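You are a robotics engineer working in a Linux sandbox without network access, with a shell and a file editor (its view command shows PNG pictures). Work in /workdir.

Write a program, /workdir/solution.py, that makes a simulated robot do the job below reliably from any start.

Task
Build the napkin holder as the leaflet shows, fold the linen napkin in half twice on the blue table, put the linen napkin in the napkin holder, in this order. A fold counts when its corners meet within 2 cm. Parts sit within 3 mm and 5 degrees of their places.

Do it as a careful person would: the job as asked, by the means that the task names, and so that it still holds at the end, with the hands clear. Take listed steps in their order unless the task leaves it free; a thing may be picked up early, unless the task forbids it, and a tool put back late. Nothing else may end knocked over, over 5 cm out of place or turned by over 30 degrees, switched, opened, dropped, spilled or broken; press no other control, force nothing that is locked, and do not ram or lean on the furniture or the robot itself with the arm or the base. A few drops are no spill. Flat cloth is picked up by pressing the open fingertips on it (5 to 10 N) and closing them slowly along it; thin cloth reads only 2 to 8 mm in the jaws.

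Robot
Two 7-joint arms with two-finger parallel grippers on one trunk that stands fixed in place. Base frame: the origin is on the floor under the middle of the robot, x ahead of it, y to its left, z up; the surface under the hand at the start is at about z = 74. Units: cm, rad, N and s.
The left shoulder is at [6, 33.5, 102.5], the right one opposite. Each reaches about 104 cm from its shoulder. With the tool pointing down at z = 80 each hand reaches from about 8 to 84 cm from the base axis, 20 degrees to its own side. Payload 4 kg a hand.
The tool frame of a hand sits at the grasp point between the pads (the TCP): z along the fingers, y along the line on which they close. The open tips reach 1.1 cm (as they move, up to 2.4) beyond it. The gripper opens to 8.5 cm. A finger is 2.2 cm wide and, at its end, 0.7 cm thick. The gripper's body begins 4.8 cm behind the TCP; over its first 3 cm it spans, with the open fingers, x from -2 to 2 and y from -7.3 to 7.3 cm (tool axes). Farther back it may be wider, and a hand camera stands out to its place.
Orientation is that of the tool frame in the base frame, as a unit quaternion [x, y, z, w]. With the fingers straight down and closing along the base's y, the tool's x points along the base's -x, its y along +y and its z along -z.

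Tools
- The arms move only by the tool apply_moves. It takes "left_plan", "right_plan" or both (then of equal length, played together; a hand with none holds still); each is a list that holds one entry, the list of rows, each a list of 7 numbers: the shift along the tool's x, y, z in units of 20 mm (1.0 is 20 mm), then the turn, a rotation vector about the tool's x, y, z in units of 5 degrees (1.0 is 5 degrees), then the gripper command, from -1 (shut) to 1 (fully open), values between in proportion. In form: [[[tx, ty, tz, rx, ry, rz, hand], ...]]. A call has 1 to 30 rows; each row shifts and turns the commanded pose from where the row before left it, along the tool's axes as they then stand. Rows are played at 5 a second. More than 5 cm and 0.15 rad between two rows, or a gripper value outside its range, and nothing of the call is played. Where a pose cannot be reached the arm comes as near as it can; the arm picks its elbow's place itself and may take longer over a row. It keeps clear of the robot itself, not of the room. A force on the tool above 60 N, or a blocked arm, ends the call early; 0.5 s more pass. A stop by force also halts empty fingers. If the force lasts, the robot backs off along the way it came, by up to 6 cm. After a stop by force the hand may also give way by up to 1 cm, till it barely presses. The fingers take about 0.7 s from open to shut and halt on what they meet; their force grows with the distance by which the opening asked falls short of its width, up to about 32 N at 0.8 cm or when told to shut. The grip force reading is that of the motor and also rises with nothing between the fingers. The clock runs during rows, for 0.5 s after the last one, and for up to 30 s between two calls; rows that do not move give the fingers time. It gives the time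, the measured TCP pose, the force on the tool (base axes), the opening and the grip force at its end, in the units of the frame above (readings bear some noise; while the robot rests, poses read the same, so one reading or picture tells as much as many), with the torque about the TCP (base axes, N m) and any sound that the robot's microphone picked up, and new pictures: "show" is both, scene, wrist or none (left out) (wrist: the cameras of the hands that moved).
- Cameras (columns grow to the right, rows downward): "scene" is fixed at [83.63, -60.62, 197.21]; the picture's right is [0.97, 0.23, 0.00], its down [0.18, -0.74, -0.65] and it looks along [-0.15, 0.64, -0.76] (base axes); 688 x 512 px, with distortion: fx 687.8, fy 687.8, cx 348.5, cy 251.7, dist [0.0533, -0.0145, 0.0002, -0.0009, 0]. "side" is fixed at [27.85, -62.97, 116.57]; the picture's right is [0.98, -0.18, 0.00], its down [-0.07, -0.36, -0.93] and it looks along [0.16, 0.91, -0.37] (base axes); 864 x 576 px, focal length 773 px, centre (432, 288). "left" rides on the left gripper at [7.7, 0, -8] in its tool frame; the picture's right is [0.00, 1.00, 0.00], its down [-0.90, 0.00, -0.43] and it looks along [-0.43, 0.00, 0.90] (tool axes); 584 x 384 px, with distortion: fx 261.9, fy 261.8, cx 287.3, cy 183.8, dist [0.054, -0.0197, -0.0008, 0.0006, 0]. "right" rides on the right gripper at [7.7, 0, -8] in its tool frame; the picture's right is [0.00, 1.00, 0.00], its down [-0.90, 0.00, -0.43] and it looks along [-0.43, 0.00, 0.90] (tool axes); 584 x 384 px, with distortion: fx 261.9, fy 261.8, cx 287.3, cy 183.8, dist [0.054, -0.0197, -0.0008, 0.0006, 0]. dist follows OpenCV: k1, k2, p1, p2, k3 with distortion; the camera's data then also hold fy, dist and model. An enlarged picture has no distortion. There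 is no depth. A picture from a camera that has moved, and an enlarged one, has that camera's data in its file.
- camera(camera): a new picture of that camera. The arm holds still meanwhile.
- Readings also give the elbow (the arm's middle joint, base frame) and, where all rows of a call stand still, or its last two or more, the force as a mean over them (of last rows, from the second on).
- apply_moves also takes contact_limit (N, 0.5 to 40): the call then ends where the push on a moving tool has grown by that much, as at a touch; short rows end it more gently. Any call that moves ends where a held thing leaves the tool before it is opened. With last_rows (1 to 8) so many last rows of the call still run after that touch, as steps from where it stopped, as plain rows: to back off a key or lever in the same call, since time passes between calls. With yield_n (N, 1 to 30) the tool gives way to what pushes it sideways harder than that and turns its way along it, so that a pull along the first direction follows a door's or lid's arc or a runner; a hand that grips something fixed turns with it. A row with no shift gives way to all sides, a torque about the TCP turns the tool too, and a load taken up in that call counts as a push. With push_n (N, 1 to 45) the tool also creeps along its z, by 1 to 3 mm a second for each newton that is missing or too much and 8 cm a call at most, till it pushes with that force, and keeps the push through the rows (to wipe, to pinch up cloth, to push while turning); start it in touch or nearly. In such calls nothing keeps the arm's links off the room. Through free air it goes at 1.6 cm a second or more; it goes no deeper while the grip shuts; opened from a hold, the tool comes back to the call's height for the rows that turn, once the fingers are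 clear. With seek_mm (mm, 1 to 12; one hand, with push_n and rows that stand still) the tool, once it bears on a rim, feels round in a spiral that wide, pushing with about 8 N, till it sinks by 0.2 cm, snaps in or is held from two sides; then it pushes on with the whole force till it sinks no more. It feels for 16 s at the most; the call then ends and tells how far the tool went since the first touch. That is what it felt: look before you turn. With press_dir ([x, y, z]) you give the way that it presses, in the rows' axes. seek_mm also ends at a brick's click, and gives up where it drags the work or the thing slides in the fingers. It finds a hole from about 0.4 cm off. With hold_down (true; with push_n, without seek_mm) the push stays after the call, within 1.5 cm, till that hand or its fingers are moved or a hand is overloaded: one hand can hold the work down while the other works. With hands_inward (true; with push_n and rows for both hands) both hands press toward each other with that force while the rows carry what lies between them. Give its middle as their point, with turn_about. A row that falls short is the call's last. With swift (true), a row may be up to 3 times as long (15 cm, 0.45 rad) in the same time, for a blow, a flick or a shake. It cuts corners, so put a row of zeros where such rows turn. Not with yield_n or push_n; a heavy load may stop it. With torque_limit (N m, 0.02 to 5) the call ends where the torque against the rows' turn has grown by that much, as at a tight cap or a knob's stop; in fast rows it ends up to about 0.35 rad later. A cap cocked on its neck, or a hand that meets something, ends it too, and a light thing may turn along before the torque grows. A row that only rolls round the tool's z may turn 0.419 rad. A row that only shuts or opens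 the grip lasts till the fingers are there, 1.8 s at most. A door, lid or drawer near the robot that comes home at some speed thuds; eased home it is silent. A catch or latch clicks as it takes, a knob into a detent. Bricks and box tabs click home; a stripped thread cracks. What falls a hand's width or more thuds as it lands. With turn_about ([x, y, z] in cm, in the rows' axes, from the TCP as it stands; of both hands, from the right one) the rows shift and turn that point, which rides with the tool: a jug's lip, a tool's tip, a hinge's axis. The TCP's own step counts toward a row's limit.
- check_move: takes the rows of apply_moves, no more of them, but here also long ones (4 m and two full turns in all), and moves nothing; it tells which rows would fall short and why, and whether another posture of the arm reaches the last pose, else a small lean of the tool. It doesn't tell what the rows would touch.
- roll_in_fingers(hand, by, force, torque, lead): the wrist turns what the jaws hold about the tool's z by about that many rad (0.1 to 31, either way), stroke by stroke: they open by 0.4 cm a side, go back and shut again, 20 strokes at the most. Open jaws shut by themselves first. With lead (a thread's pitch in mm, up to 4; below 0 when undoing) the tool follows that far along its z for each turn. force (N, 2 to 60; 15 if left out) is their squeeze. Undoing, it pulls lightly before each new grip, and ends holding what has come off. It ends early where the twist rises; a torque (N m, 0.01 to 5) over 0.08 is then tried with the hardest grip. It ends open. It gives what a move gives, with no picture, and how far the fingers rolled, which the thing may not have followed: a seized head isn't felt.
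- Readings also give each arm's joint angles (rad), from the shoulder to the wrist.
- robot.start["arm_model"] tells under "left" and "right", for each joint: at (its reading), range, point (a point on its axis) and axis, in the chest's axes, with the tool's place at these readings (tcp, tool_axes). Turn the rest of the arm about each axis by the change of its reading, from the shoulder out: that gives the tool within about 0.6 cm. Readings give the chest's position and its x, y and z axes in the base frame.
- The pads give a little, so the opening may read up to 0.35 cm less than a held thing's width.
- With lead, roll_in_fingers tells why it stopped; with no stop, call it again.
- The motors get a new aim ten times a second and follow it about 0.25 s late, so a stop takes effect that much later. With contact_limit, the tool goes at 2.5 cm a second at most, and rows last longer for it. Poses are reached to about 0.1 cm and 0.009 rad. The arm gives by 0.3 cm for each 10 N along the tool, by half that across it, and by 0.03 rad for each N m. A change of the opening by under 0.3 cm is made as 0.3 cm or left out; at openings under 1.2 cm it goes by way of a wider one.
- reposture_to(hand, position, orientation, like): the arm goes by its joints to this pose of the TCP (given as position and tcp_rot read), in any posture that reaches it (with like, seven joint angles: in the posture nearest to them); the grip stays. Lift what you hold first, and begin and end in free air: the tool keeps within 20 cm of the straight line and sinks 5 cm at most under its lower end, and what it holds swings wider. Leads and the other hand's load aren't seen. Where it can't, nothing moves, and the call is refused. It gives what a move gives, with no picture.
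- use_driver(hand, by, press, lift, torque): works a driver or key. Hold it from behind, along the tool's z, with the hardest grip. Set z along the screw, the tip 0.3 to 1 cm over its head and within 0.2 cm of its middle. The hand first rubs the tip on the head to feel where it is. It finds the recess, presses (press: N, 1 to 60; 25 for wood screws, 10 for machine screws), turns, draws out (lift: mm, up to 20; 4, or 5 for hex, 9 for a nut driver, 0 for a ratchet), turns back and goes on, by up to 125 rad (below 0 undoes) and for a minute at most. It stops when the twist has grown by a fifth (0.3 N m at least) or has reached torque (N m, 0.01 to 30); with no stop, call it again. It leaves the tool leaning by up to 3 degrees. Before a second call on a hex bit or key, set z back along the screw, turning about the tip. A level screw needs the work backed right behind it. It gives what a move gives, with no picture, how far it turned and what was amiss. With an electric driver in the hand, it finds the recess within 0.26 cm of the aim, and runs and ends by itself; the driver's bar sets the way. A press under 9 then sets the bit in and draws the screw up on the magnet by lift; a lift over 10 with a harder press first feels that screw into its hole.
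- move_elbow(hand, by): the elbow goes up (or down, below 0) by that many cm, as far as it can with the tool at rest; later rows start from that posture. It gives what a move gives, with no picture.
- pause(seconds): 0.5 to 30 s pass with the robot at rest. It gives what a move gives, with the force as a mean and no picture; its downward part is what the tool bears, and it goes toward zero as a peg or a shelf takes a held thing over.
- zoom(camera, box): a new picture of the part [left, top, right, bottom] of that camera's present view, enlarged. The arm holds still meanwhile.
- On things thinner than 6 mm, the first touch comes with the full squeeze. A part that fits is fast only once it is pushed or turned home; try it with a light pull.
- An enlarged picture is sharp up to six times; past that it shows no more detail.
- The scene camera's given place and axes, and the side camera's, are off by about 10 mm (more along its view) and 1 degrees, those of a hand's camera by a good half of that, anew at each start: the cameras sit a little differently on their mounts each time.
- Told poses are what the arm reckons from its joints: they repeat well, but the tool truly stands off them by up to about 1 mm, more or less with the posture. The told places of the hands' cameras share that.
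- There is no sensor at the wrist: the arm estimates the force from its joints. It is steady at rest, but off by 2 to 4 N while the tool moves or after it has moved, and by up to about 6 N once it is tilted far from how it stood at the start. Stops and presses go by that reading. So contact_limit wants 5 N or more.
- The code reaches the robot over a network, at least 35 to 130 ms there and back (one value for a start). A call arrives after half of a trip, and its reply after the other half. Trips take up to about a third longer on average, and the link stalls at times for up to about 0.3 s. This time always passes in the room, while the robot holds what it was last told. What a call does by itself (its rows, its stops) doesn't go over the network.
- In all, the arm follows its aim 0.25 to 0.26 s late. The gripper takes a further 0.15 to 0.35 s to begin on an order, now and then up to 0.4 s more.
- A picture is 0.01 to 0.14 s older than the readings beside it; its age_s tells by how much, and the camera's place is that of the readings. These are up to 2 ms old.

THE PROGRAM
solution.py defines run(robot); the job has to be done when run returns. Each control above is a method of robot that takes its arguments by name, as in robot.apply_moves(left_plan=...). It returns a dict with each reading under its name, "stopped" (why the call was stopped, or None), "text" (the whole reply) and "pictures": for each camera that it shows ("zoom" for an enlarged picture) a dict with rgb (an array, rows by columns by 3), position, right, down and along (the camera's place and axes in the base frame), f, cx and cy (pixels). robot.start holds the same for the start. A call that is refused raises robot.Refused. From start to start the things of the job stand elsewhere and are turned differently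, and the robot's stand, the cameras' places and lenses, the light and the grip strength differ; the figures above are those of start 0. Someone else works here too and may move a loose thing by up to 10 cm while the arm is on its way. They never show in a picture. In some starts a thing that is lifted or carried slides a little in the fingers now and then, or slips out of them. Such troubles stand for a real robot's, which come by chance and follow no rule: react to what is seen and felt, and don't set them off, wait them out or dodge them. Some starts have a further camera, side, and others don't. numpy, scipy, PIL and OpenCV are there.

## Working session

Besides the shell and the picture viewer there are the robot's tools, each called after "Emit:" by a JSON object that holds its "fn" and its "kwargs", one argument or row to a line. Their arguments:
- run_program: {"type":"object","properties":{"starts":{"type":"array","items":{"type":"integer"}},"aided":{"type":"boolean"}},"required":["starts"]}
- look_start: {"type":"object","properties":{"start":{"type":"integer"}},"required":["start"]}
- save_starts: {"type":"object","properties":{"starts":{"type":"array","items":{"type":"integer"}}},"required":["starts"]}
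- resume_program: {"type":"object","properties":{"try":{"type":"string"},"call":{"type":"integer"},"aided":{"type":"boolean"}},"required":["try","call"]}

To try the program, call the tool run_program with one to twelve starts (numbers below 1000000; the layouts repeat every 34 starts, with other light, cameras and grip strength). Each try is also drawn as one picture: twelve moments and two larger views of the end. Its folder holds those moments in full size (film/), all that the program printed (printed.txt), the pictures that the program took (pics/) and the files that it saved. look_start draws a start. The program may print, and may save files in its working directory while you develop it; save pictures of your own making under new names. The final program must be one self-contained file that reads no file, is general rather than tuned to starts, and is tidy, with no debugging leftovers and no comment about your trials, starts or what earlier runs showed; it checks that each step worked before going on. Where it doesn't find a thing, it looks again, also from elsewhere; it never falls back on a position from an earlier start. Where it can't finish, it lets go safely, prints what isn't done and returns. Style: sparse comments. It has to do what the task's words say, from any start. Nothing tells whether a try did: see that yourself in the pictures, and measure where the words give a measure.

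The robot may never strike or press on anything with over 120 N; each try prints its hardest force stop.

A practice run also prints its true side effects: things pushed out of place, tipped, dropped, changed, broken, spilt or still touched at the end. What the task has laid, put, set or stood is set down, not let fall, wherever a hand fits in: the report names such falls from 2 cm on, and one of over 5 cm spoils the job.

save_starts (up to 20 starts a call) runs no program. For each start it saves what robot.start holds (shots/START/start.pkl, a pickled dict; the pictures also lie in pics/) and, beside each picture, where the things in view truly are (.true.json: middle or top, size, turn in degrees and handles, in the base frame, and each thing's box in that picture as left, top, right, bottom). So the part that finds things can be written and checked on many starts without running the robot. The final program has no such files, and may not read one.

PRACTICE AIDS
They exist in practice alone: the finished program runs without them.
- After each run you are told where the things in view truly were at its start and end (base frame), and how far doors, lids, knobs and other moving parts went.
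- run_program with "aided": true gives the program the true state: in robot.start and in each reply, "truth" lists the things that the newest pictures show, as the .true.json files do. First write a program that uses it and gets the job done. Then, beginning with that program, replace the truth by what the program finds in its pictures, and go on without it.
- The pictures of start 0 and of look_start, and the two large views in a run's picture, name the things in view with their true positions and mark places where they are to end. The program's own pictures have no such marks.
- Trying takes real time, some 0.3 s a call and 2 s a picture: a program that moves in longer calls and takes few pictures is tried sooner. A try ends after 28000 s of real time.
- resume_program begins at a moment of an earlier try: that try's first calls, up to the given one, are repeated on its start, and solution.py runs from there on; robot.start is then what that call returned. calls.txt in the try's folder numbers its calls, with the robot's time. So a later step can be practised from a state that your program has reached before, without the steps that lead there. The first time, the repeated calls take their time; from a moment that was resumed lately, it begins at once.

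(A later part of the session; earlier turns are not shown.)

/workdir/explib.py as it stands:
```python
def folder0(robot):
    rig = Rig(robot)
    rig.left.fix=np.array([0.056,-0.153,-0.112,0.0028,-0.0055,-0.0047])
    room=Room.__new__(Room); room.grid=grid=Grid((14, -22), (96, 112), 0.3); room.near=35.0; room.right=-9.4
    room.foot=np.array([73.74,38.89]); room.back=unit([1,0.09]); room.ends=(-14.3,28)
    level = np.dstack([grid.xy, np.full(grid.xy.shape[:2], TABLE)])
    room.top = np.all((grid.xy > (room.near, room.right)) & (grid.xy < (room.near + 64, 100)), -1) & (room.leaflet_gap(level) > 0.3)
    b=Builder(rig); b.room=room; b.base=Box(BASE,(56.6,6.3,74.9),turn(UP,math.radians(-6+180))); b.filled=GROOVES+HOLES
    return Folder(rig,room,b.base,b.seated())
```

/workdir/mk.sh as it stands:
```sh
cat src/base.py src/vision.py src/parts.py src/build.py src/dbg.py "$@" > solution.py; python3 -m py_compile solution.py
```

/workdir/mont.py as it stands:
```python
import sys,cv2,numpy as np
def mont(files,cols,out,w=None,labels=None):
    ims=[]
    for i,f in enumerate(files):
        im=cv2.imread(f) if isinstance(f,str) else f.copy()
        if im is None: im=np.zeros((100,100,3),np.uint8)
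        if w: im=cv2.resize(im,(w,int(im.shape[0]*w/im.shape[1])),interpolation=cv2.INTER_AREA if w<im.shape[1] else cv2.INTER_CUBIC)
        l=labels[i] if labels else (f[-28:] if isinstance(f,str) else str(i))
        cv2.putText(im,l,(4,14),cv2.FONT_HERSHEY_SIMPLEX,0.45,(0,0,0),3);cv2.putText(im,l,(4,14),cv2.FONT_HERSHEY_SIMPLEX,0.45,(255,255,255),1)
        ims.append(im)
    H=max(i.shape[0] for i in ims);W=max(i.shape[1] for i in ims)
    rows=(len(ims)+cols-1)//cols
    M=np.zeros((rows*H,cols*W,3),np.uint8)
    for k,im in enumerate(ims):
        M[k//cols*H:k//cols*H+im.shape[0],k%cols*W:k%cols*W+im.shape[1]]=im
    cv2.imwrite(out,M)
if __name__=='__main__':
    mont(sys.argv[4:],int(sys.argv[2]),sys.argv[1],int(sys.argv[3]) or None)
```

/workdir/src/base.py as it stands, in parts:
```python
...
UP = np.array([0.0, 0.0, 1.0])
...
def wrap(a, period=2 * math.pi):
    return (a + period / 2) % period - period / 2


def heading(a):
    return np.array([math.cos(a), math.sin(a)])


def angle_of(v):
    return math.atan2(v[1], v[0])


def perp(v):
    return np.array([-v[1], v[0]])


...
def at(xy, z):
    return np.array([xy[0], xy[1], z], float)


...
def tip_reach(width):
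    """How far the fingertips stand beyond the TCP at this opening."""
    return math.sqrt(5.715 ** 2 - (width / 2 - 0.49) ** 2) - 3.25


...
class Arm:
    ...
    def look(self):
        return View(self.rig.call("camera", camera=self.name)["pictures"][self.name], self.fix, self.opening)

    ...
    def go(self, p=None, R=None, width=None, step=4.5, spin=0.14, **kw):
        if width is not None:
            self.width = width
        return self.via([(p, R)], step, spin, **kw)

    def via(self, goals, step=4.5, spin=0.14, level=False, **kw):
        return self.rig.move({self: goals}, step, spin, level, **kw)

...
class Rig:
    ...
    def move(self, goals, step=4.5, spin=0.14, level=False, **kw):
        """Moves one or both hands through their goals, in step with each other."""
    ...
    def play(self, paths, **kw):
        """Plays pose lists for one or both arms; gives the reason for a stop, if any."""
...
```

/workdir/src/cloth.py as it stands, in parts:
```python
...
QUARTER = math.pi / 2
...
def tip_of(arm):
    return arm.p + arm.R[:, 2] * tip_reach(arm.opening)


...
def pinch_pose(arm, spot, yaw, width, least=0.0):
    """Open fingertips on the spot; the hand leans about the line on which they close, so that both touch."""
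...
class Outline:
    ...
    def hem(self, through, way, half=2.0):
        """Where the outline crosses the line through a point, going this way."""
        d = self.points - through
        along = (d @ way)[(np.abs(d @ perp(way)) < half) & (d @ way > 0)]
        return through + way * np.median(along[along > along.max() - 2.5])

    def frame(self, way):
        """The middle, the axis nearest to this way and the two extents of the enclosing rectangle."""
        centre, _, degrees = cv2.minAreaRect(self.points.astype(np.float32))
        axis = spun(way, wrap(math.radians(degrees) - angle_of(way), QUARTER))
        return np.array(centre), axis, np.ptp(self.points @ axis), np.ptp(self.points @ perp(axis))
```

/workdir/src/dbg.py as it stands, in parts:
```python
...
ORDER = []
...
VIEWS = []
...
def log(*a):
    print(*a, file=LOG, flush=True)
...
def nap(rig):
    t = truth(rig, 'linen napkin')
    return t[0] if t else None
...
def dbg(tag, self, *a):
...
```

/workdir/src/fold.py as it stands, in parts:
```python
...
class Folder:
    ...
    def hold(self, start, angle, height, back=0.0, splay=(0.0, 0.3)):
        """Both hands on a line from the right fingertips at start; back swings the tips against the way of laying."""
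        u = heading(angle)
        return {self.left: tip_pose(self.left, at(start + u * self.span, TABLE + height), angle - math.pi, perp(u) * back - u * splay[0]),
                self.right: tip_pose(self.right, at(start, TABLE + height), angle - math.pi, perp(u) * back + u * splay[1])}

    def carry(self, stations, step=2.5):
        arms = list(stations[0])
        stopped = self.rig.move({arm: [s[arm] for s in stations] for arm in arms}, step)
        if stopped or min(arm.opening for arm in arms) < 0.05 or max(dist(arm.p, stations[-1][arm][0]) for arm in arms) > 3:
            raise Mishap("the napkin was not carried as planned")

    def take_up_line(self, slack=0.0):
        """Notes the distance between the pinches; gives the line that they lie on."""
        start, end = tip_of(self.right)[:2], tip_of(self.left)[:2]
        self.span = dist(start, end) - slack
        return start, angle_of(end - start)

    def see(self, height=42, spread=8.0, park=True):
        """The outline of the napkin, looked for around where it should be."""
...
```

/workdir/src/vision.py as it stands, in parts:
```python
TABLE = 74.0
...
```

Emit:
{"fn": "resume_program", "kwargs": {
  "try": "028_start0",
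  "call": 244,
  "aided": true
}}

```text
start 0: the program ran to its end; ended at 563 s after 56 calls; force stops 0; side effects: none; picture: runs/041_start0/film.png
truly, at the start (base frame, cm): napkin holder middle [56.6, 6.3, 74.9], turned -6.0 degrees; corner post middle [38.2, 51.1, 76.4], turned 84.0 degrees; corner post middle [47.1, 35.6, 76.4], turned -125.0 degrees; corner post middle [53.5, 60.1, 76.4], turned 125.0 degrees; corner post middle [42.2, 47.5, 76.4], turned -111.0 degrees; side slat middle [56.8, 28.4, 75.8], turned -163.0 degrees; side slat middle [47.7, 41.4, 75.8], turned 179.0 degrees; side slat middle [65.4, 47.4, 75.8], turned -89.0 degrees; linen napkin middle [57.0, 71.2, 76.2], its own corners [[57.9, 68.5, 74.6], [64.5, 63.5, 74.9], [65.4, 71.6, 77.6], [42.3, 77.5, 74.2]], 24% lying open; blue table top [68.5, 49.0, 74.0], turned 180.0 degrees; napkin holder top [56.6, 6.3, 75.8], turned -6.0 degrees
truly, at the end (base frame, cm): napkin holder middle [56.6, 6.3, 74.9], turned -6.0 degrees; corner post middle [43.2, -4.6, 77.0], turned 84.0 degrees; corner post middle [70.1, 17.1, 77.0], turned 174.0 degrees; corner post middle [67.5, -7.2, 77.0], turned 84.0 degrees; corner post middle [45.8, 19.7, 77.0], turned -96.0 degrees; side slat middle [68.7, 4.9, 76.7], turned -96.0 degrees; side slat middle [58.0, 18.4, 76.7], turned 174.0 degrees; side slat middle [44.5, 7.5, 76.7], turned -96.0 degrees; linen napkin middle [50.2, 34.4, 74.3], its own corners [[40.7, 40.8, 74.2], [41.8, 42.4, 74.5], [40.0, 41.4, 74.8], [40.2, 40.5, 74.4]], 25% lying open; blue table top [68.5, 49.0, 74.0], turned 180.0 degrees; napkin holder top [56.6, 6.3, 75.8], turned -6.0 degrees; leaflet middle [85.2, 46.1, 87.3], turned -91.0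 degrees
```

```bash
cd /workdir; grep -v "seen\|pinched" runs/041_start0/log.txt | cut -c1-220
```

```text
Fri Dec 25 15:14:55 2026
[[71.  42.4 74.1]
 [35.7 43.1 74.5]
 [35.1 42.1 74.4]
 [70.8 42.5 74.1]]
[457s c8 v1] hung w 0.32 0.32 F2 max 4.1 x [-1.5 -1.1  0.4  2. ] y [ 1.2  0.3 -0.8 -0.7] z [79.2 77.6 77.3 78.1] top 95.5
[463s c11 v3] in w 0.32 0.32 F2 max 4.1 x [ 0.5 -1.4 -1.6  2.5] y [ 1.6  0.1 -1.  -0.6] z [74.3 74.2 74.1 74.1] top 77.3
v10 s1 w4.6 i1.6 d2.3 t0 F8 z 0.13 0.25 0.48 0.27 open (0.44, 0.53) (0.36, 0.27)
   len(bottom..top) [-2.6  1.5  1.4 -0.5] hang [ 0.   1.1  0.7 -1.8] d [ 3.8  0.2 -0.2 -3.9] y [-0.7 -1.1  0.1  1.6] dy [ 0.2  0.5 -0.2 -0.5]
v17 s-1 w4.6 i1.6 d2.3 t0.2 F8 z -0.05 -0.05 0.43 0.34 open (0.36, 0.36) (0.36, 0.32)
   len(bottom..top) [-4.3  1.3  1.8  1.3] hang [-1.6  0.7  0.8 -0.1] d [ 3.1 -0.6 -1.2 -1.2] y [ 1.1 -0.1 -0.6 -0.5] dy [ 0.   0.1 -0.2  0. ]
   STOP stopped in row 4 (right hand): the held thing left the tool; the commanded pose is now the measured one
Traceback (most recent call last):
  File "solution.py", line 1449, in run
    s=cycle(f,s,*p)
  File "solution.py", line 1426, in cycle
    f.carry([hold(start+inward,8),hold(start+inward*5,20)])
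    ~~~~~~~^^^^^^^^^^^^^^^^^^^^^^^^^^^^^^^^^^^^^^^^^^^^^^^^
  File "solution.py", line 1059, in carry
    raise Mishap("the napkin was not carried as planned")
<run_path>.Mishap: the napkin was not carried as planned

DONE Fri Dec 25 15:23:38 2026
```

```bash
cd /workdir; cat > crop.py <<'E'
import sys,cv2,numpy as np
out,cols,x0,y0,x1,y1,sc=sys.argv[1],*map(int,sys.argv[2:7]),float(sys.argv[7])
T=[]
for f in sys.argv[8:]:
    im=cv2.resize(cv2.imread(f)[y0:y1,x0:x1],None,fx=sc,fy=sc,interpolation=cv2.INTER_CUBIC); cv2.putText(im,f[-8:-4],(2,12),0,0.45,(255,255,255),1); T.append(im)
T+=[np.zeros_like(T[0])]*(-len(T)%cols)
cv2.imwrite(out,np.vstack([np.hstack(T[i:i+cols]) for i in range(0,len(T),cols)]))
E
python3 crop.py v/a.jpg 5 190 100 390 290 1.6 runs/041_start0/v0{05,06,07,08,09,12,13,14,15,16}.png
```

```text
(no output)
```

View /workdir/v/a.jpg

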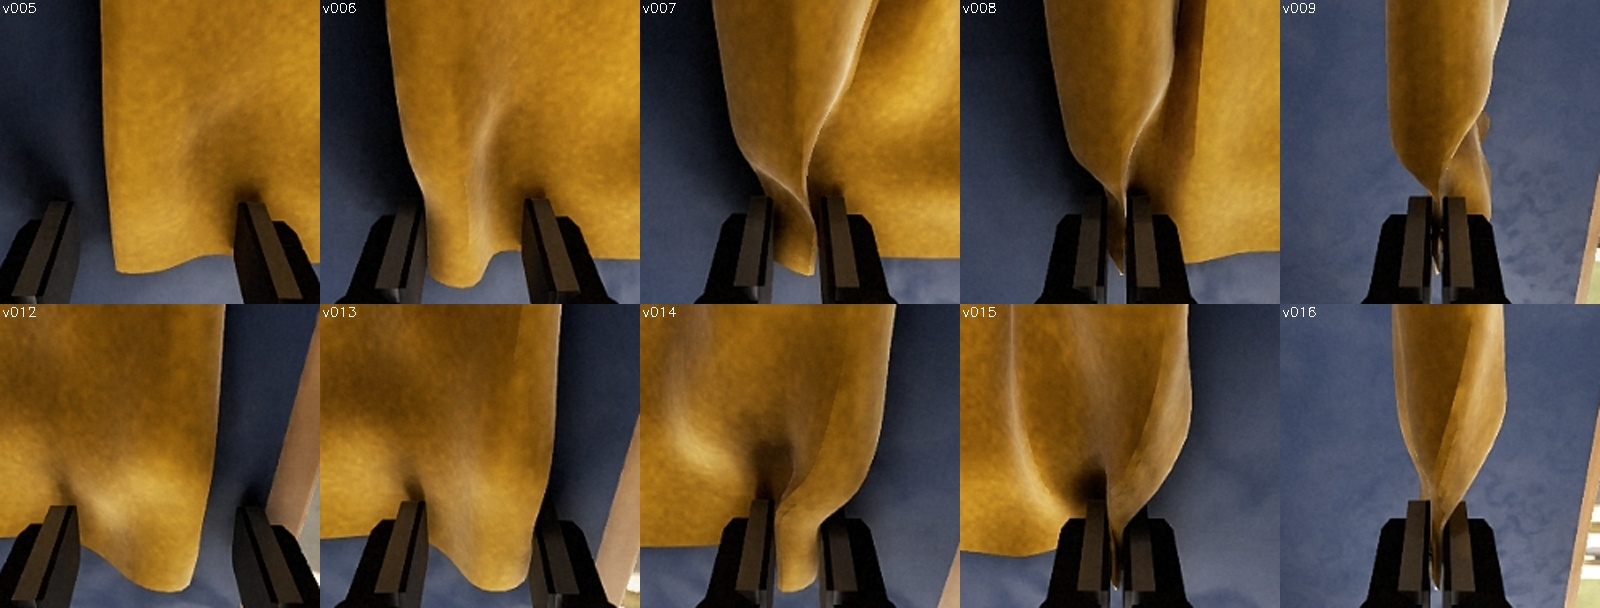

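```bash
cd /workdir; cp exp.py exp_cycle.py; cat > exp.py <<'E'
import traceback,os
def kk(rig):
    rig.left.look(); return np.array(nap(rig)['own_corners'])
def run(robot):
    f=folder0(robot); rig=f.rig; L=f.left; log(time.ctime())
    try:
        L.width=5; w=5
        for i,(force,n,least) in enumerate([(8,4,0),(8,4,0),(16,4,0),(16,4,0),(4,4,0),(4,4,0),(25,4,0),(25,4,0),(8,12,0),(8,12,0),(8,1,0),(8,1,0),(16,12,0),(16,12,0),(12,4,0),(12,4,0)]):
            pair=[1,2] if i%2==0 else [0,3]; s=1 if i%2==0 else -1
            k=np.array(nap(rig)['own_corners']) if i else kk(rig)
            x=(k[pair,0]*s).max()*s+s*4.2; y=k[pair,1].min()-1.6
            p,R=pinch_pose(L,np.array([x,y,TABLE]),-QUARTER,w,least)
            L.width=w; L.via([(at(L.p,max(L.p[2],80)),None),(p+UP*4,R),(p+UP*1.5,R)])
            L.via([(p+UP*0.5,R),(p+UP*0.25,R)],step=0.7)
            rig.play({L:[(L.p,L.R,w)]*5},push_n=force); z0=L.p[2]-p[2]
            k0=kk(rig); d=at(X*s*w/2,0)
            rig.play({L:[(L.p+d*min(t,1),L.R,w*max(1-t,0)) for t in np.arange(1,n+4)/n]},push_n=force)
            k1=kk(rig); op=L.opening
            rig.play({L:[(L.p-d*min(t,1),L.R,w*min(t,1)) for t in np.arange(1,9)/6]},push_n=force)
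            L.go(L.p+UP*4); k2=kk(rig)
            log(f'v{len(VIEWS)-1} F{force} n{n} z {z0:.2f} open {op} moved(top,bottom) {((k1-k0)[pair,0]*s).round(1)} dz {(k1-k0)[pair,2].round(1)} left {((k2-k0)[pair,0]*s).round(1)}',k2[pair].ravel())
    except Exception: log(traceback.format_exc())
    log('DONE',time.ctime())
E
sh mk.sh src/cloth.py src/fold.py explib.py exp.py; python3 -c "import solution" ; rm -f log.txt
```

```text
(no output)
```

Emit:
{"fn": "resume_program", "kwargs": {
  "try": "028_start0",
  "call": 244,
  "aided": true
}}

```text
start 0: the program ran to its end; ended at 626 s after 145 calls; force stops 0; side effects: none; picture: runs/042_start0/film.png
truly, at the start (base frame, cm): napkin holder middle [56.6, 6.3, 74.9], turned -6.0 degrees; corner post middle [38.2, 51.1, 76.4], turned 84.0 degrees; corner post middle [47.1, 35.6, 76.4], turned -125.0 degrees; corner post middle [53.5, 60.1, 76.4], turned 125.0 degrees; corner post middle [42.2, 47.5, 76.4], turned -111.0 degrees; side slat middle [56.8, 28.4, 75.8], turned -163.0 degrees; side slat middle [47.7, 41.4, 75.8], turned 179.0 degrees; side slat middle [65.4, 47.4, 75.8], turned -89.0 degrees; linen napkin middle [57.0, 71.2, 76.2], its own corners [[57.9, 68.5, 74.6], [64.5, 63.5, 74.9], [65.4, 71.6, 77.6], [42.3, 77.5, 74.2]], 24% lying open; blue table top [68.5, 49.0, 74.0], turned 180.0 degrees; napkin holder top [56.6, 6.3, 75.8], turned -6.0 degrees
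truly, at the end (base frame, cm): napkin holder middle [56.6, 6.3, 74.9], turned -6.0 degrees; corner post middle [43.2, -4.6, 77.0], turned 84.0 degrees; corner post middle [70.1, 17.1, 77.0], turned 174.0 degrees; corner post middle [67.5, -7.2, 77.0], turned 84.0 degrees; corner post middle [45.8, 19.7, 77.0], turned -96.0 degrees; side slat middle [68.7, 4.9, 76.7], turned -96.0 degrees; side slat middle [58.0, 18.4, 76.7], turned 174.0 degrees; side slat middle [44.5, 7.5, 76.7], turned -96.0 degrees; linen napkin middle [56.1, 35.9, 74.3], its own corners [[72.3, 43.6, 74.1], [40.7, 44.8, 74.5], [39.5, 43.5, 74.5], [72.5, 43.5, 74.1]], 48% lying open; blue table top [68.5, 49.0, 74.0], turned 180.0 degrees; napkin holder top [56.6, 6.3, 75.8], turned -6.0 degrees; leaflet middle [85.2, 46.1, 87.3], turned -91.0 degrees
```

```bash
cd /workdir; cut -c1-220 runs/042_start0/log.txt
```

```text
Fri Dec 25 15:27:42 2026
v3 F8 n4 z 0.20 open 0.32 moved(top,bottom) [5.2 4.7] dz [0.  0.4] left [1.2 1. ] [36.9 43.5 74.5 36.  42.5 74.6]
v6 F8 n4 z 0.19 open 0.44 moved(top,bottom) [4.1 4. ] dz [0.  0.1] left [-0.3  0.3] [71.3 42.4 74.1 70.5 42.6 74.1]
   STOP stopped in row 1 (left hand): the held thing left the tool; the commanded pose is now the measured one
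v9 F16 n4 z 0.15 open 1.07 moved(top,bottom) [4.5 4.4] dz [0.1 0. ] left [0.5 0.4] [37.4 43.5 74.5 36.4 42.6 74.5]
   STOP stopped in row 1 (left hand): the held thing left the tool; the commanded pose is now the measured one
v12 F16 n4 z 0.17 open 1.07 moved(top,bottom) [4.  3.6] dz [0.3 0. ] left [ 0.1 -0. ] [71.3 42.4 74.1 70.6 42.7 74.1]
v15 F4 n4 z 0.20 open 1.07 moved(top,bottom) [4.4 4.3] dz [0.2 0.6] left [0.7 0.5] [38.  43.5 74.5 36.9 42.6 74.5]
v18 F4 n4 z 0.21 open 1.07 moved(top,bottom) [4.5 3.9] dz [0.5 0. ] left [0.8 0.2] [70.6 42.5 74.1 70.5 42.8 74.1]
   STOP stopped in row 1 (left hand): the held thing left the tool; the commanded pose is now the measured one
v21 F25 n4 z 0.12 open 0.32 moved(top,bottom) [5.2 4.7] dz [0. 0.] left [0.9 0.7] [38.9 43.3 74.5 37.6 42.2 74.5]
   STOP stopped in row 1 (left hand): the held thing left the tool; the commanded pose is now the measured one
v24 F25 n4 z 0.12 open 0.84 moved(top,bottom) [3.  3.1] dz [0.  0.1] left [-0.8 -0.4] [71.  43.6 74.1 70.6 43.3 74.1]
v27 F8 n12 z 0.17 open 0.27 moved(top,bottom) [4.9 5.1] dz [-0.3  0. ] left [0.2 0.4] [39.2 44.3 74.6 37.9 43.1 74.6]
v30 F8 n12 z 0.20 open 1.07 moved(top,bottom) [4.3 4. ] dz [-0.1  0. ] left [-0.2 -0.4] [71.3 43.7 74.1 71.2 43.4 74.1]
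v33 F8 n1 z 0.17 open 0.44 moved(top,bottom) [4.9 5. ] dz [-0.5  0.2] left [0.4 0.3] [39.6 44.3 74.4 38.2 43.1 74.4]
v36 F8 n1 z 0.18 open 0.48 moved(top,bottom) [5.  4.5] dz [0.6 0.1] left [-0.2 -0.4] [71.9 43.5 74.1 71.9 43.2 74.1]
   STOP stopped in row 1 (left hand): the held thing left the tool; the commanded pose is now the measured one
v39 F16 n12 z 0.12 open 0.53 moved(top,bottom) [4.1 4.8] dz [0.1 0.6] left [0.3 0.7] [40.  44.5 74.5 39.  43.4 74.6]
   STOP stopped in row 1 (left hand): the held thing left the tool; the commanded pose is now the measured one
v42 F16 n12 z 0.17 open 0.97 moved(top,bottom) [4.2 4.2] dz [0. 0.] left [0.3 0.2] [72.  43.6 74.1 72.  43.4 74.1]
v45 F12 n4 z 0.15 open 0.32 moved(top,bottom) [4.8 4.8] dz [-0.5 -0.3] left [0.6 0.4] [40.7 44.8 74.5 39.5 43.5 74.5]
v48 F12 n4 z 0.17 open 0.32 moved(top,bottom) [4.9 4.4] dz [0.1 0. ] left [-0.2 -0.4] [72.3 43.6 74.1 72.5 43.5 74.1]
DONE Fri Dec 25 15:36:56 2026
```

```bash
cd /workdir; cat > exp.py <<'E'
import traceback,os
def ticket(tag):
    for k in range(100):
        try: os.mkdir(f'/tmp/ticket_{tag}_{k}'); return k
        except OSError: pass
def kk(rig):
    rig.left.look(); return np.array(nap(rig)['own_corners'])
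def gather(f,poses,w,w1=0,drift=np.zeros(3),first=True,force=8):
    rig=f.rig
    for a in poses: a.width=w
    if first: rig.move({a:[(at(a.p,max(a.p[2],86)),None),(at(p,86),R),(p+UP*2,R)] for a,(p,R) in poses.items()})
    else: rig.move({a:[(p+UP*2,R),(p+UP*1.5,R)] for a,(p,R) in poses.items()},step=0.4)
    rig.move({a:[(p+UP*0.6,R),(p+UP*0.4,R)] for a,(p,R) in poses.items()},step=0.7)
    rig.play({a:[(a.p,a.R,w)]*4 for a in poses},push_n=force)
    n=math.ceil((w-w1)/0.9); W=lambda k: w+(w1-w)*np.clip(k/n,0,1)
    rig.play({a:[(a.p+drift*np.clip((k-1)/n,0,1)-a.R[:,2]*(tip_reach(W(k-1))-tip_reach(w))*0.8,a.R,W(k)) for k in range(1,n+4)] for a in poses},push_n=force)
    log('gather',w,w1,[(a.opening,round(tip_of(a)[2]-74,2),a.force[2]) for a in poses])
def run(robot):
    f=folder0(robot); rig=f.rig; L,Rt=f.left,f.right; v=ticket('043'); log(v,time.ctime())
    try:
        ORDER[:]=[1,2,3,0]
        f.where=np.array([f.near+19,34.]); o=f.see(40,0)
        middle,axis,_,_=o.frame(X); u,yaw=perp(axis),angle_of(axis)-QUARTER
        poses={Rt:pinch_pose(Rt,at(o.hem(middle,-u)+u*1.4,TABLE),yaw,8.5,0.3),L:pinch_pose(L,at(o.hem(middle,u)-u*1.6,TABLE),yaw,8.5)}
        if v%2: gather(f,poses,8.5,5); rig.move({a:[(a.p+UP*1.0,None)] for a in poses})
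        gather(f,poses,8.5,first=not v%2); L.look(); Rt.look()
        start,angle=f.take_up_line(-0.1)
        f.carry([f.hold(start,angle,8),f.hold(start,angle,19)],3); dbg('hung',f)
        y=f.lane+3
        f.carry([f.hold(np.array([f.near+dx,y]),QUARTER,h,0.3) for dx,h in ((-7,19),(-7,10),(2,8),(10,5),(18.5,1.4))],3)
        rig.play({a:[(a.p+at(X*d,0),a.R,w) for d,w in ((0,0.6),(0.2,1.5),(0.8,2.5),(1.5,3.5),(2.2,4),(3,4))] for a in (L,Rt)})
        rig.move({a:[(a.p+at(X*2,3),None),(a.p+at(X*2,11),None)] for a in (L,Rt)},step=2)
        f.where=np.array([f.near+13,y+7]); o=f.see(36,0)
        middle,axis,_,width=o.frame(X); u,yaw,inward=perp(axis),angle_of(axis)-QUARTER,-axis; w=6.4
        poses={a:pinch_pose(a,at(o.hem(middle+u*side*(width/2-1.9),-inward,0.8)+inward*(w/2-0.7),TABLE),yaw,w,least) for a,side,least in ((Rt,-1,0.3),(L,1,0))}
        gather(f,poses,w,drift=at(inward,0)*w/2); L.look(); Rt.look()
        start,angle=f.take_up_line()
        f.carry([f.hold(start+inward,angle,8),f.hold(start+inward*5,angle,20)],3); dbg('hung',f)
        angle=QUARTER+wrap(f.base.yaw,QUARTER); u=heading(angle); ahead,start=-perp(u),f.base.centre[:2]-u*f.span/2
        f.carry([f.hold(start+ahead*d,angle,h,b) for d,h,b in ((-23,20,0),(-23,13,0),(-11,10,0.1),(-3,7,0.2),(4,3.4,0.3))],3)
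        rig.play({a:[(a.p+at(ahead*d,0),a.R,w) for d,w in ((0,0.6),(0.2,1.5),(0.8,2.5),(1.5,3.5),(2.2,4),(3,4))] for a in (L,Rt)})
        rig.move({a:[(a.p+at(ahead*1,4),None),(a.p+at(ahead*1,14),None)] for a in (L,Rt)},step=2)
        dbg('end',f)
    except Exception: log(traceback.format_exc())
    log('DONE',time.ctime())
E
sh mk.sh src/cloth.py src/fold.py explib.py exp.py; python3 -c "import solution" ; rm -f log.txt
```

```text
(no output)
```

Emit:
{"fn": "resume_program", "kwargs": {
  "try": "028_start0",
  "call": 244,
  "aided": true
}}

```text
start 0: the program ran to its end; ended at 494 s after 28 calls; force stops 0; side effects: none; picture: runs/043_start0/film.png
truly, at the start (base frame, cm): napkin holder middle [56.6, 6.3, 74.9], turned -6.0 degrees; corner post middle [38.2, 51.1, 76.4], turned 84.0 degrees; corner post middle [47.1, 35.6, 76.4], turned -125.0 degrees; corner post middle [53.5, 60.1, 76.4], turned 125.0 degrees; corner post middle [42.2, 47.5, 76.4], turned -111.0 degrees; side slat middle [56.8, 28.4, 75.8], turned -163.0 degrees; side slat middle [47.7, 41.4, 75.8], turned 179.0 degrees; side slat middle [65.4, 47.4, 75.8], turned -89.0 degrees; linen napkin middle [57.0, 71.2, 76.2], its own corners [[57.9, 68.5, 74.6], [64.5, 63.5, 74.9], [65.4, 71.6, 77.6], [42.3, 77.5, 74.2]], 24% lying open; blue table top [68.5, 49.0, 74.0], turned 180.0 degrees; napkin holder top [56.6, 6.3, 75.8], turned -6.0 degrees
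truly, at the end (base frame, cm): napkin holder middle [56.6, 6.3, 74.9], turned -6.0 degrees; corner post middle [43.2, -4.6, 77.0], turned 84.0 degrees; corner post middle [70.1, 17.1, 77.0], turned 174.0 degrees; corner post middle [67.5, -7.2, 77.0], turned 84.0 degrees; corner post middle [45.8, 19.7, 77.0], turned -96.0 degrees; side slat middle [68.7, 4.9, 76.7], turned -96.0 degrees; side slat middle [58.0, 18.4, 76.7], turned 174.0 degrees; side slat middle [44.5, 7.5, 76.7], turned -96.0 degrees; linen napkin middle [55.1, 4.7, 76.6], its own corners [[48.6, 15.0, 76.3], [49.8, 14.9, 76.0], [44.8, 5.7, 78.8], [44.8, 4.3, 78.5]], 24% lying open; blue table top [68.5, 49.0, 74.0], turned 180.0 degrees; napkin holder top [56.6, 6.3, 75.8], turned -6.0 degrees; leaflet middle [85.2, 46.1, 87.3], turned -91.0 degrees; tulip middle [69.8, -33.6, 74.9], turned -171.0 degrees
```

Emit:
{"fn": "resume_program", "kwargs": {
  "try": "028_start0",
  "call": 244,
  "aided": true
}}

```text
start 0: the program ran to its end; ended at 498 s after 33 calls; force stops 0; side effects: none; picture: runs/044_start0/film.png
truly, at the start (base frame, cm): napkin holder middle [56.6, 6.3, 74.9], turned -6.0 degrees; corner post middle [38.2, 51.1, 76.4], turned 84.0 degrees; corner post middle [47.1, 35.6, 76.4], turned -125.0 degrees; corner post middle [53.5, 60.1, 76.4], turned 125.0 degrees; corner post middle [42.2, 47.5, 76.4], turned -111.0 degrees; side slat middle [56.8, 28.4, 75.8], turned -163.0 degrees; side slat middle [47.7, 41.4, 75.8], turned 179.0 degrees; side slat middle [65.4, 47.4, 75.8], turned -89.0 degrees; linen napkin middle [57.0, 71.2, 76.2], its own corners [[57.9, 68.5, 74.6], [64.5, 63.5, 74.9], [65.4, 71.6, 77.6], [42.3, 77.5, 74.2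]], 24% lying open; blue table top [68.5, 49.0, 74.0], turned 180.0 degrees; napkin holder top [56.6, 6.3, 75.8], turned -6.0 degrees
truly, at the end (base frame, cm): napkin holder middle [56.6, 6.3, 74.9], turned -6.0 degrees; corner post middle [43.2, -4.6, 77.0], turned 84.0 degrees; corner post middle [70.1, 17.1, 77.0], turned 174.0 degrees; corner post middle [67.5, -7.2, 77.0], turned 84.0 degrees; corner post middle [45.8, 19.7, 77.0], turned -96.0 degrees; side slat middle [68.7, 4.9, 76.7], turned -96.0 degrees; side slat middle [58.0, 18.4, 76.7], turned 174.0 degrees; side slat middle [44.5, 7.5, 76.7], turned -96.0 degrees; linen napkin middle [56.3, 6.1, 76.2], its own corners [[48.6, 15.2, 76.4], [49.7, 15.1, 76.7], [48.2, 14.2, 76.6], [48.5, 15.1, 76.7]], 24% lying open; blue table top [68.5, 49.0, 74.0], turned 180.0 degrees; napkin holder top [56.6, 6.3, 75.8], turned -6.0 degrees; leaflet middle [85.2, 46.1, 87.3], turned -91.0 degrees; tulip middle [69.8, -33.6, 74.9], turned -171.0 degrees
```

```bash
cd /workdir; for r in 043 044; do cut -c1-240 runs/${r}_start0/log.txt | sed 's/np.float64//g'; done; python3 mont.py v/a.jpg 4 400 runs/043_start0/v00{1,2,4,5}.png runs/044_start0/v00{1,2,4,5}.png
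```

```text
0 Fri Dec 25 15:43:42 2026
[439s c2 v0] seen area 0.529 M [53.12 33.77] a -0.01 size 36.68 18.72 hidden 91 F1 near [0.6 1.  0.1] far [ 0.2 -0.1  0. ] z [74.5 74.4 74.1 74.1]
gather 8.5 0 [(0.27, (0.38), (8.6)), (1.07, (0.14), (7.8))]
[452s c10 v3] hung w 1.07 0.27 F2 max 8.5 x [-0.8  0.   0.6  0. ] y [ 3.6 -2.1 -3.3  1.8] z [79.3 74.6 74.5 77.9] top 95.5
   TEXT right hand out of reach, approached as far as the arm can: row 6 (row 6: joint 4 at its end (1 is at the shoulder); short by 1.1 cm and 0.0 rad) [-0.37  0.97 -0.58  1.    0.45  1.59 -1.7 ] [ 0.67  1.39  0.37  0.03 -0.84  1.54  0.87]
[467s c15 v4] seen area 0.280 M [46.25 32.98] a 0.07 size 21.87 19.22 hidden 0 F2 max 11.5 x [ 2.5 -2.2 -1.9  1.7] y [ 4.9 -3.8 -5.7  4.5] z [74.3 74.5 74.3 74.6] top 77.3
gather 6.4 0 [(0.61, (0.45), (7.1)), (0.27, (0.18), (7.8))]
[480s c23 v7] hung w 0.27 0.44 F2 max 11.6 x [-0.2 -0.5 -0.5  1.3] y [ 4.8 -3.7 -5.1  4.1] z [82.  76.5 75.9 80.5] top 96.1
   TEXT left hand out of reach, approached as far as the arm can: row 6 (row 6: joint 4, 6 at its end (1 is at the shoulder); short by 2.1 cm and 0.0 rad) [ 0.32  1.35  0.79  0.02 -0.84  2.06 -1.78] [ 0.39  1.15  0.41  0.5  -0.75  1.73  1.2
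[494s c28 v9] end w 3.99 3.99 F2 max 12.0 x [ 2.8 -2.2 -2.2  1.6] y [ 4.9 -4.3 -5.7  5. ] z [76.  78.8 78.5 76.3] top 79.2
DONE Fri Dec 25 15:49:21 2026
1 Fri Dec 25 15:50:29 2026
[439s c2 v0] seen area 0.528 M [53.11 33.8 ] a -0.01 size 36.67 18.66 hidden 102 F1 near [0.6 1.  0.1] far [ 0.2 -0.1  0. ] z [74.5 74.4 74.1 74.1]
gather 8.5 5 [(5.08, (0.36), (8.8)), (4.96, (0.19), (8.3))]
   STOP stopped in row 1 (left hand): the held thing left the tool; the commanded pose is now the measured one
gather 8.5 0 [(0.97, (0.37), (8.8)), (0.27, (0.17), (9.0))]
[459s c15 v3] hung w 0.27 1.05 F2 max 3.1 x [-1.1 -0.8  0.1  1.7] y [ 0.9 -0.5 -0.8  0.5] z [81.2 79.4 79.4 79.9] top 97.1
   TEXT right hand out of reach, approached as far as the arm can: row 6 (row 6: joint 4 at its end (1 is at the shoulder); short by 2.0 cm and 0.0 rad) [-0.38  0.97 -0.59  1.    0.46  1.59 -1.71] [ 0.68  1.4   0.32  0.03 -0.79  1.53  0.88]
[472s c20 v4] seen area 0.262 M [50.15 33.89] a 0.03 size 18.38 18.71 hidden 0 F2 max 1.8 x [ 0.8 -0.5 -0.4  0. ] y [ 0.4 -0.9  0.1  0.3] z [74.8 74.9 74.8 74.6] top 75.7
gather 6.4 0 [(0.61, (0.54), (10.5)), (1.15, (0.26), (7.6))]
[485s c28 v7] hung w 1.15 0.48 F2 max 2.4 x [-0.5 -0.2 -0.2  1. ] y [ 0.4 -0.5 -0.2  0.2] z [82.1 80.2 80.3 80.3] top 96.1
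   TEXT left hand out of reach, approached as far as the arm can: row 6 (row 6: joint 4, 6 at its end (1 is at the shoulder); short by 2.1 cm and 0.017 rad) [ 0.31  1.38 -1.48  0.03  1.4   2.03 -1.83] [ 0.43  1.16  0.57  0.51 -0.89  1.75  1
[498s c33 v9] end w 3.99 4.03 F2 max 1.8 x [ 1.  -0.5 -0.2 -0.1] y [ 0.2 -0.7  0.2  0.3] z [76.7 76.6 76.7 76.4] top 78.2
DONE Fri Dec 25 15:55:45 2026
```

View /workdir/v/a.jpg

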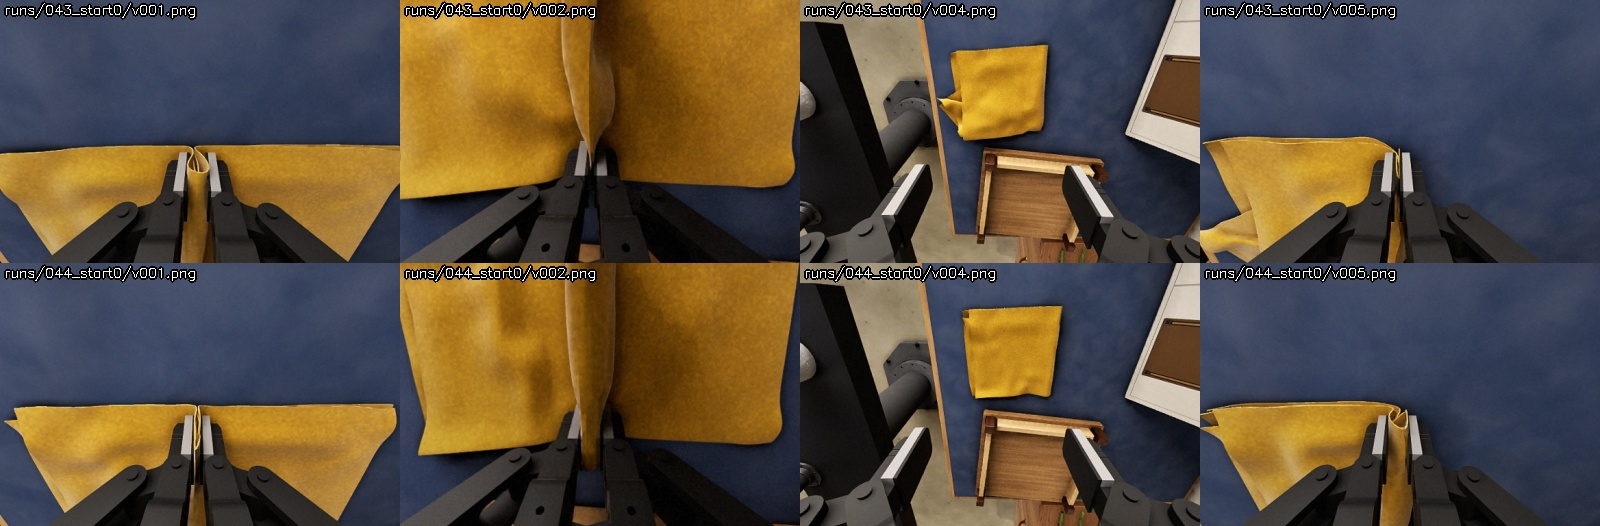

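```bash
cd /workdir; wc -l src/*.py *.py; cat src/base.py
```

```text
   198 src/base.py
   308 src/build.py
   101 src/cloth.py
    82 src/dbg.py
   373 src/fold.py
   217 src/parts.py
   106 src/vision.py
     7 crop.py
    45 exp.py
    57 exp_cycle.py
     9 explib.py
     6 last.py
    13 lib.py
    18 mont.py
    20 seen.py
  1439 solution.py
    34 sumry.py
    37 t1.py
    21 t2.py
    15 t3.py
    18 t4.py
    12 t5.py
    18 t6.py
     8 tl.py
  3162 total
import math
import time

import cv2
import numpy as np
from scipy import ndimage, optimize
from scipy.spatial.transform import Rotation as Rot

UP = np.array([0.0, 0.0, 1.0])


class Trouble(Exception):
    pass


def unit(v):
    v = np.asarray(v, float)
    return v / (np.linalg.norm(v) + 1e-12)


def dist(a, b):
    return float(np.linalg.norm(np.asarray(a, float) - np.asarray(b, float)))


def wrap(a, period=2 * math.pi):
    return (a + period / 2) % period - period / 2


def heading(a):
    return np.array([math.cos(a), math.sin(a)])


def angle_of(v):
    return math.atan2(v[1], v[0])


def perp(v):
    return np.array([-v[1], v[0]])


def spun(v, a):
    return np.asarray(v) * math.cos(a) + perp(v) * math.sin(a)


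def at(xy, z):
    return np.array([xy[0], xy[1], z], float)


def turn(axis, a):
    return Rot.from_rotvec(unit(axis) * a).as_matrix()


def rotvec(R):
    return Rot.from_matrix(R).as_rotvec()


def down(yaw, tilt=(0.0, 0.0)):
    """Fingers down with the camera looking along yaw; tilt (rad, level vector) swings the tips that way."""
    return Rot.from_rotvec([tilt[1], -tilt[0], 0]).as_matrix() @ turn(UP, yaw) @ np.diag([-1.0, 1.0, -1.0])


def split(R):
    """The yaw and tilt of tool axes."""
    tilt = unit(R[:2, 2]) * math.acos(np.clip(-R[2, 2], -1, 1))
    return angle_of(-(down(0, tilt) @ np.diag([-1.0, 1.0, -1.0])).T @ R[:, 0]), tilt


def tip_reach(width):
    """How far the fingertips stand beyond the TCP at this opening."""
    return math.sqrt(5.715 ** 2 - (width / 2 - 0.49) ** 2) - 3.25


class Leg:
    def __init__(self, p, shift, yaw, change, tilt, bend, level):
        self.p, self.shift, self.yaw, self.change, self.tilt, self.bend, self.level = p, shift, yaw, change, tilt, bend, level
        self.length, self.angle = np.linalg.norm(shift), abs(change) + np.linalg.norm(bend)

    def pose(self, t):
        lean = self.tilt + self.bend * t
        if self.level:
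            lean = (1 - t) * spun(self.tilt, self.change * t) + t * spun(self.tilt + self.bend, self.change * (t - 1))
        return self.p + self.shift * t, down(self.yaw + self.change * t, lean)


class Arm:
    def __init__(self, rig, name):
        self.rig, self.name = rig, name
        self.width = 8.5
        self.shoulder = np.array([6.0, 33.5 if name == "left" else -33.5, 102.5])
        self.roll_sign = -1 if name == "left" else 1
        self.fix = np.zeros(6)

    def read(self, key):
        return self.rig.last[f"{self.name}_{key}"]

    p = property(lambda self: np.array(self.read("position"), float))
    R = property(lambda self: Rot.from_quat(self.read("tcp_rot")).as_matrix())
    q = property(lambda self: np.array(self.read("joint angles"), float))
    force = property(lambda self: np.array(self.read("ft_force"), float))
    opening = property(lambda self: float(self.read("gripper_width")))

    def rows(self, poses):
        p, R, out = self.p, self.R, []
        for pn, Rn, w in poses:
            out.append([*map(float, R.T @ (pn - p) / 2), *map(float, rotvec(R.T @ Rn) / math.radians(5)),
                        float(np.clip(w / 4.25 - 1, -1, 1))])
            p, R = pn, Rn
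        return out

    def bearing(self, p):
        return angle_of(np.asarray(p)[:2] - self.shoulder[:2])

    def wrist_room(self, p, R):
        """How far the wrist's roll stays from its stop, which lies where the camera faces the shoulder."""
        return abs(wrap(split(R)[0] - self.bearing(p)))

    def stretch(self, p, R):
        """How far the wrist would stand beyond its reach."""
        return dist(p - 31 * R[:, 2], self.shoulder) - 71

    def bend(self, p, R):
        """How far the wrist would be bent, with the elbow up."""
        d = p - 31 * R[:, 2] - self.shoulder
        length = np.linalg.norm(d)
        rise = math.asin(d[2] / length) - math.acos(np.clip((length ** 2 - 782) / (62.9 * length), -1, 1))
        return math.acos(at(unit(d[:2]) * math.cos(rise), math.sin(rise)) @ R[:, 2])

    def look(self):
        return View(self.rig.call("camera", camera=self.name)["pictures"][self.name], self.fix, self.opening)

    def unwound(self, p, R):
        return self.bearing(p) + (split(R)[0] - self.bearing(p)) % (2 * math.pi) - 2 * math.pi

    def legs(self, goals, level=False):
        """Straight legs through the goals, rolling the way the wrist can; level keeps a held thing level."""
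        p, R, out = self.p, self.R, []
        yaw, tilt = split(R)
        mid = self.bearing(p) - math.pi + self.q[6] * self.roll_sign
        yaw = mid + wrap(yaw - mid)
        for pn, Rn in goals:
            pn, Rn = (p if pn is None else np.asarray(pn, float)), (R if Rn is None else Rn)
            change, bend = self.unwound(pn, Rn) - yaw, split(Rn)[1] - tilt
            if abs(wrap(change)) < 0.05 and dist(p, pn) < 12:
                change = wrap(change)
            out.append(Leg(p, pn - p, yaw, change, tilt, bend, level))
            p, R, yaw, tilt = pn, Rn, yaw + change, tilt + bend
        return out

    def go(self, p=None, R=None, width=None, step=4.5, spin=0.14, **kw):
        if width is not None:
            self.width = width
        return self.via([(p, R)], step, spin, **kw)

    def via(self, goals, step=4.5, spin=0.14, level=False, **kw):
        return self.rig.move({self: goals}, step, spin, level, **kw)

    def push(self, force, rows=4, **kw):
        return self.rig.play({self: [(self.p, self.R, self.width)] * rows}, push_n=force, press_dir=[*map(float, -self.R[2])], **kw)

    def grip(self, width, rows=1, **kw):
        widths = np.linspace(self.width, width, rows + 1)[1:]
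        return self.rig.play({self: [(self.p, self.R, w) for w in widths]}, **kw)


class Rig:
    def __init__(self, robot):
        self.robot = robot
        self.last = dict(robot.start)
        self.left, self.right = Arm(self, "left"), Arm(self, "right")

    def call(self, name, **kw):
        reply = getattr(self.robot, name)(**kw)
        self.last.update(reply)
        return reply

    def move(self, goals, step=4.5, spin=0.14, level=False, **kw):
        """Moves one or both hands through their goals, in step with each other."""
        paths = {arm: [] for arm in goals}
        for k, legs in enumerate(zip(*(arm.legs(g, level) for arm, g in goals.items()))):
            if k == 0 or any(leg.length > 0.2 or leg.angle > 0.002 for leg in legs):
                n = max(1, math.ceil(max(max(leg.length / step, leg.angle / spin) for leg in legs)))
                for arm, leg in zip(goals, legs):
                    paths[arm] += [(*leg.pose(t), arm.width) for t in np.arange(1, n + 1) / n]
        return self.play(paths, **kw)

    def play(self, paths, **kw):
        """Plays pose lists for one or both arms; gives the reason for a stop, if any."""
        n = max(map(len, paths.values()))
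        paths = {a: ps + [ps[-1]] * (n - len(ps)) for a, ps in paths.items()}
        size = math.ceil(n / math.ceil(n / 30))
        for k in range(0, n, size):
            plans = {f"{a.name}_plan": [a.rows(ps[k:k + size])] for a, ps in paths.items()}
            reply = self.call("apply_moves", **plans, **kw)
            for a, ps in paths.items():
                a.width = ps[k:k + size][-1][2]
            if reply["stopped"]:
                return reply["stopped"]
        return None
```

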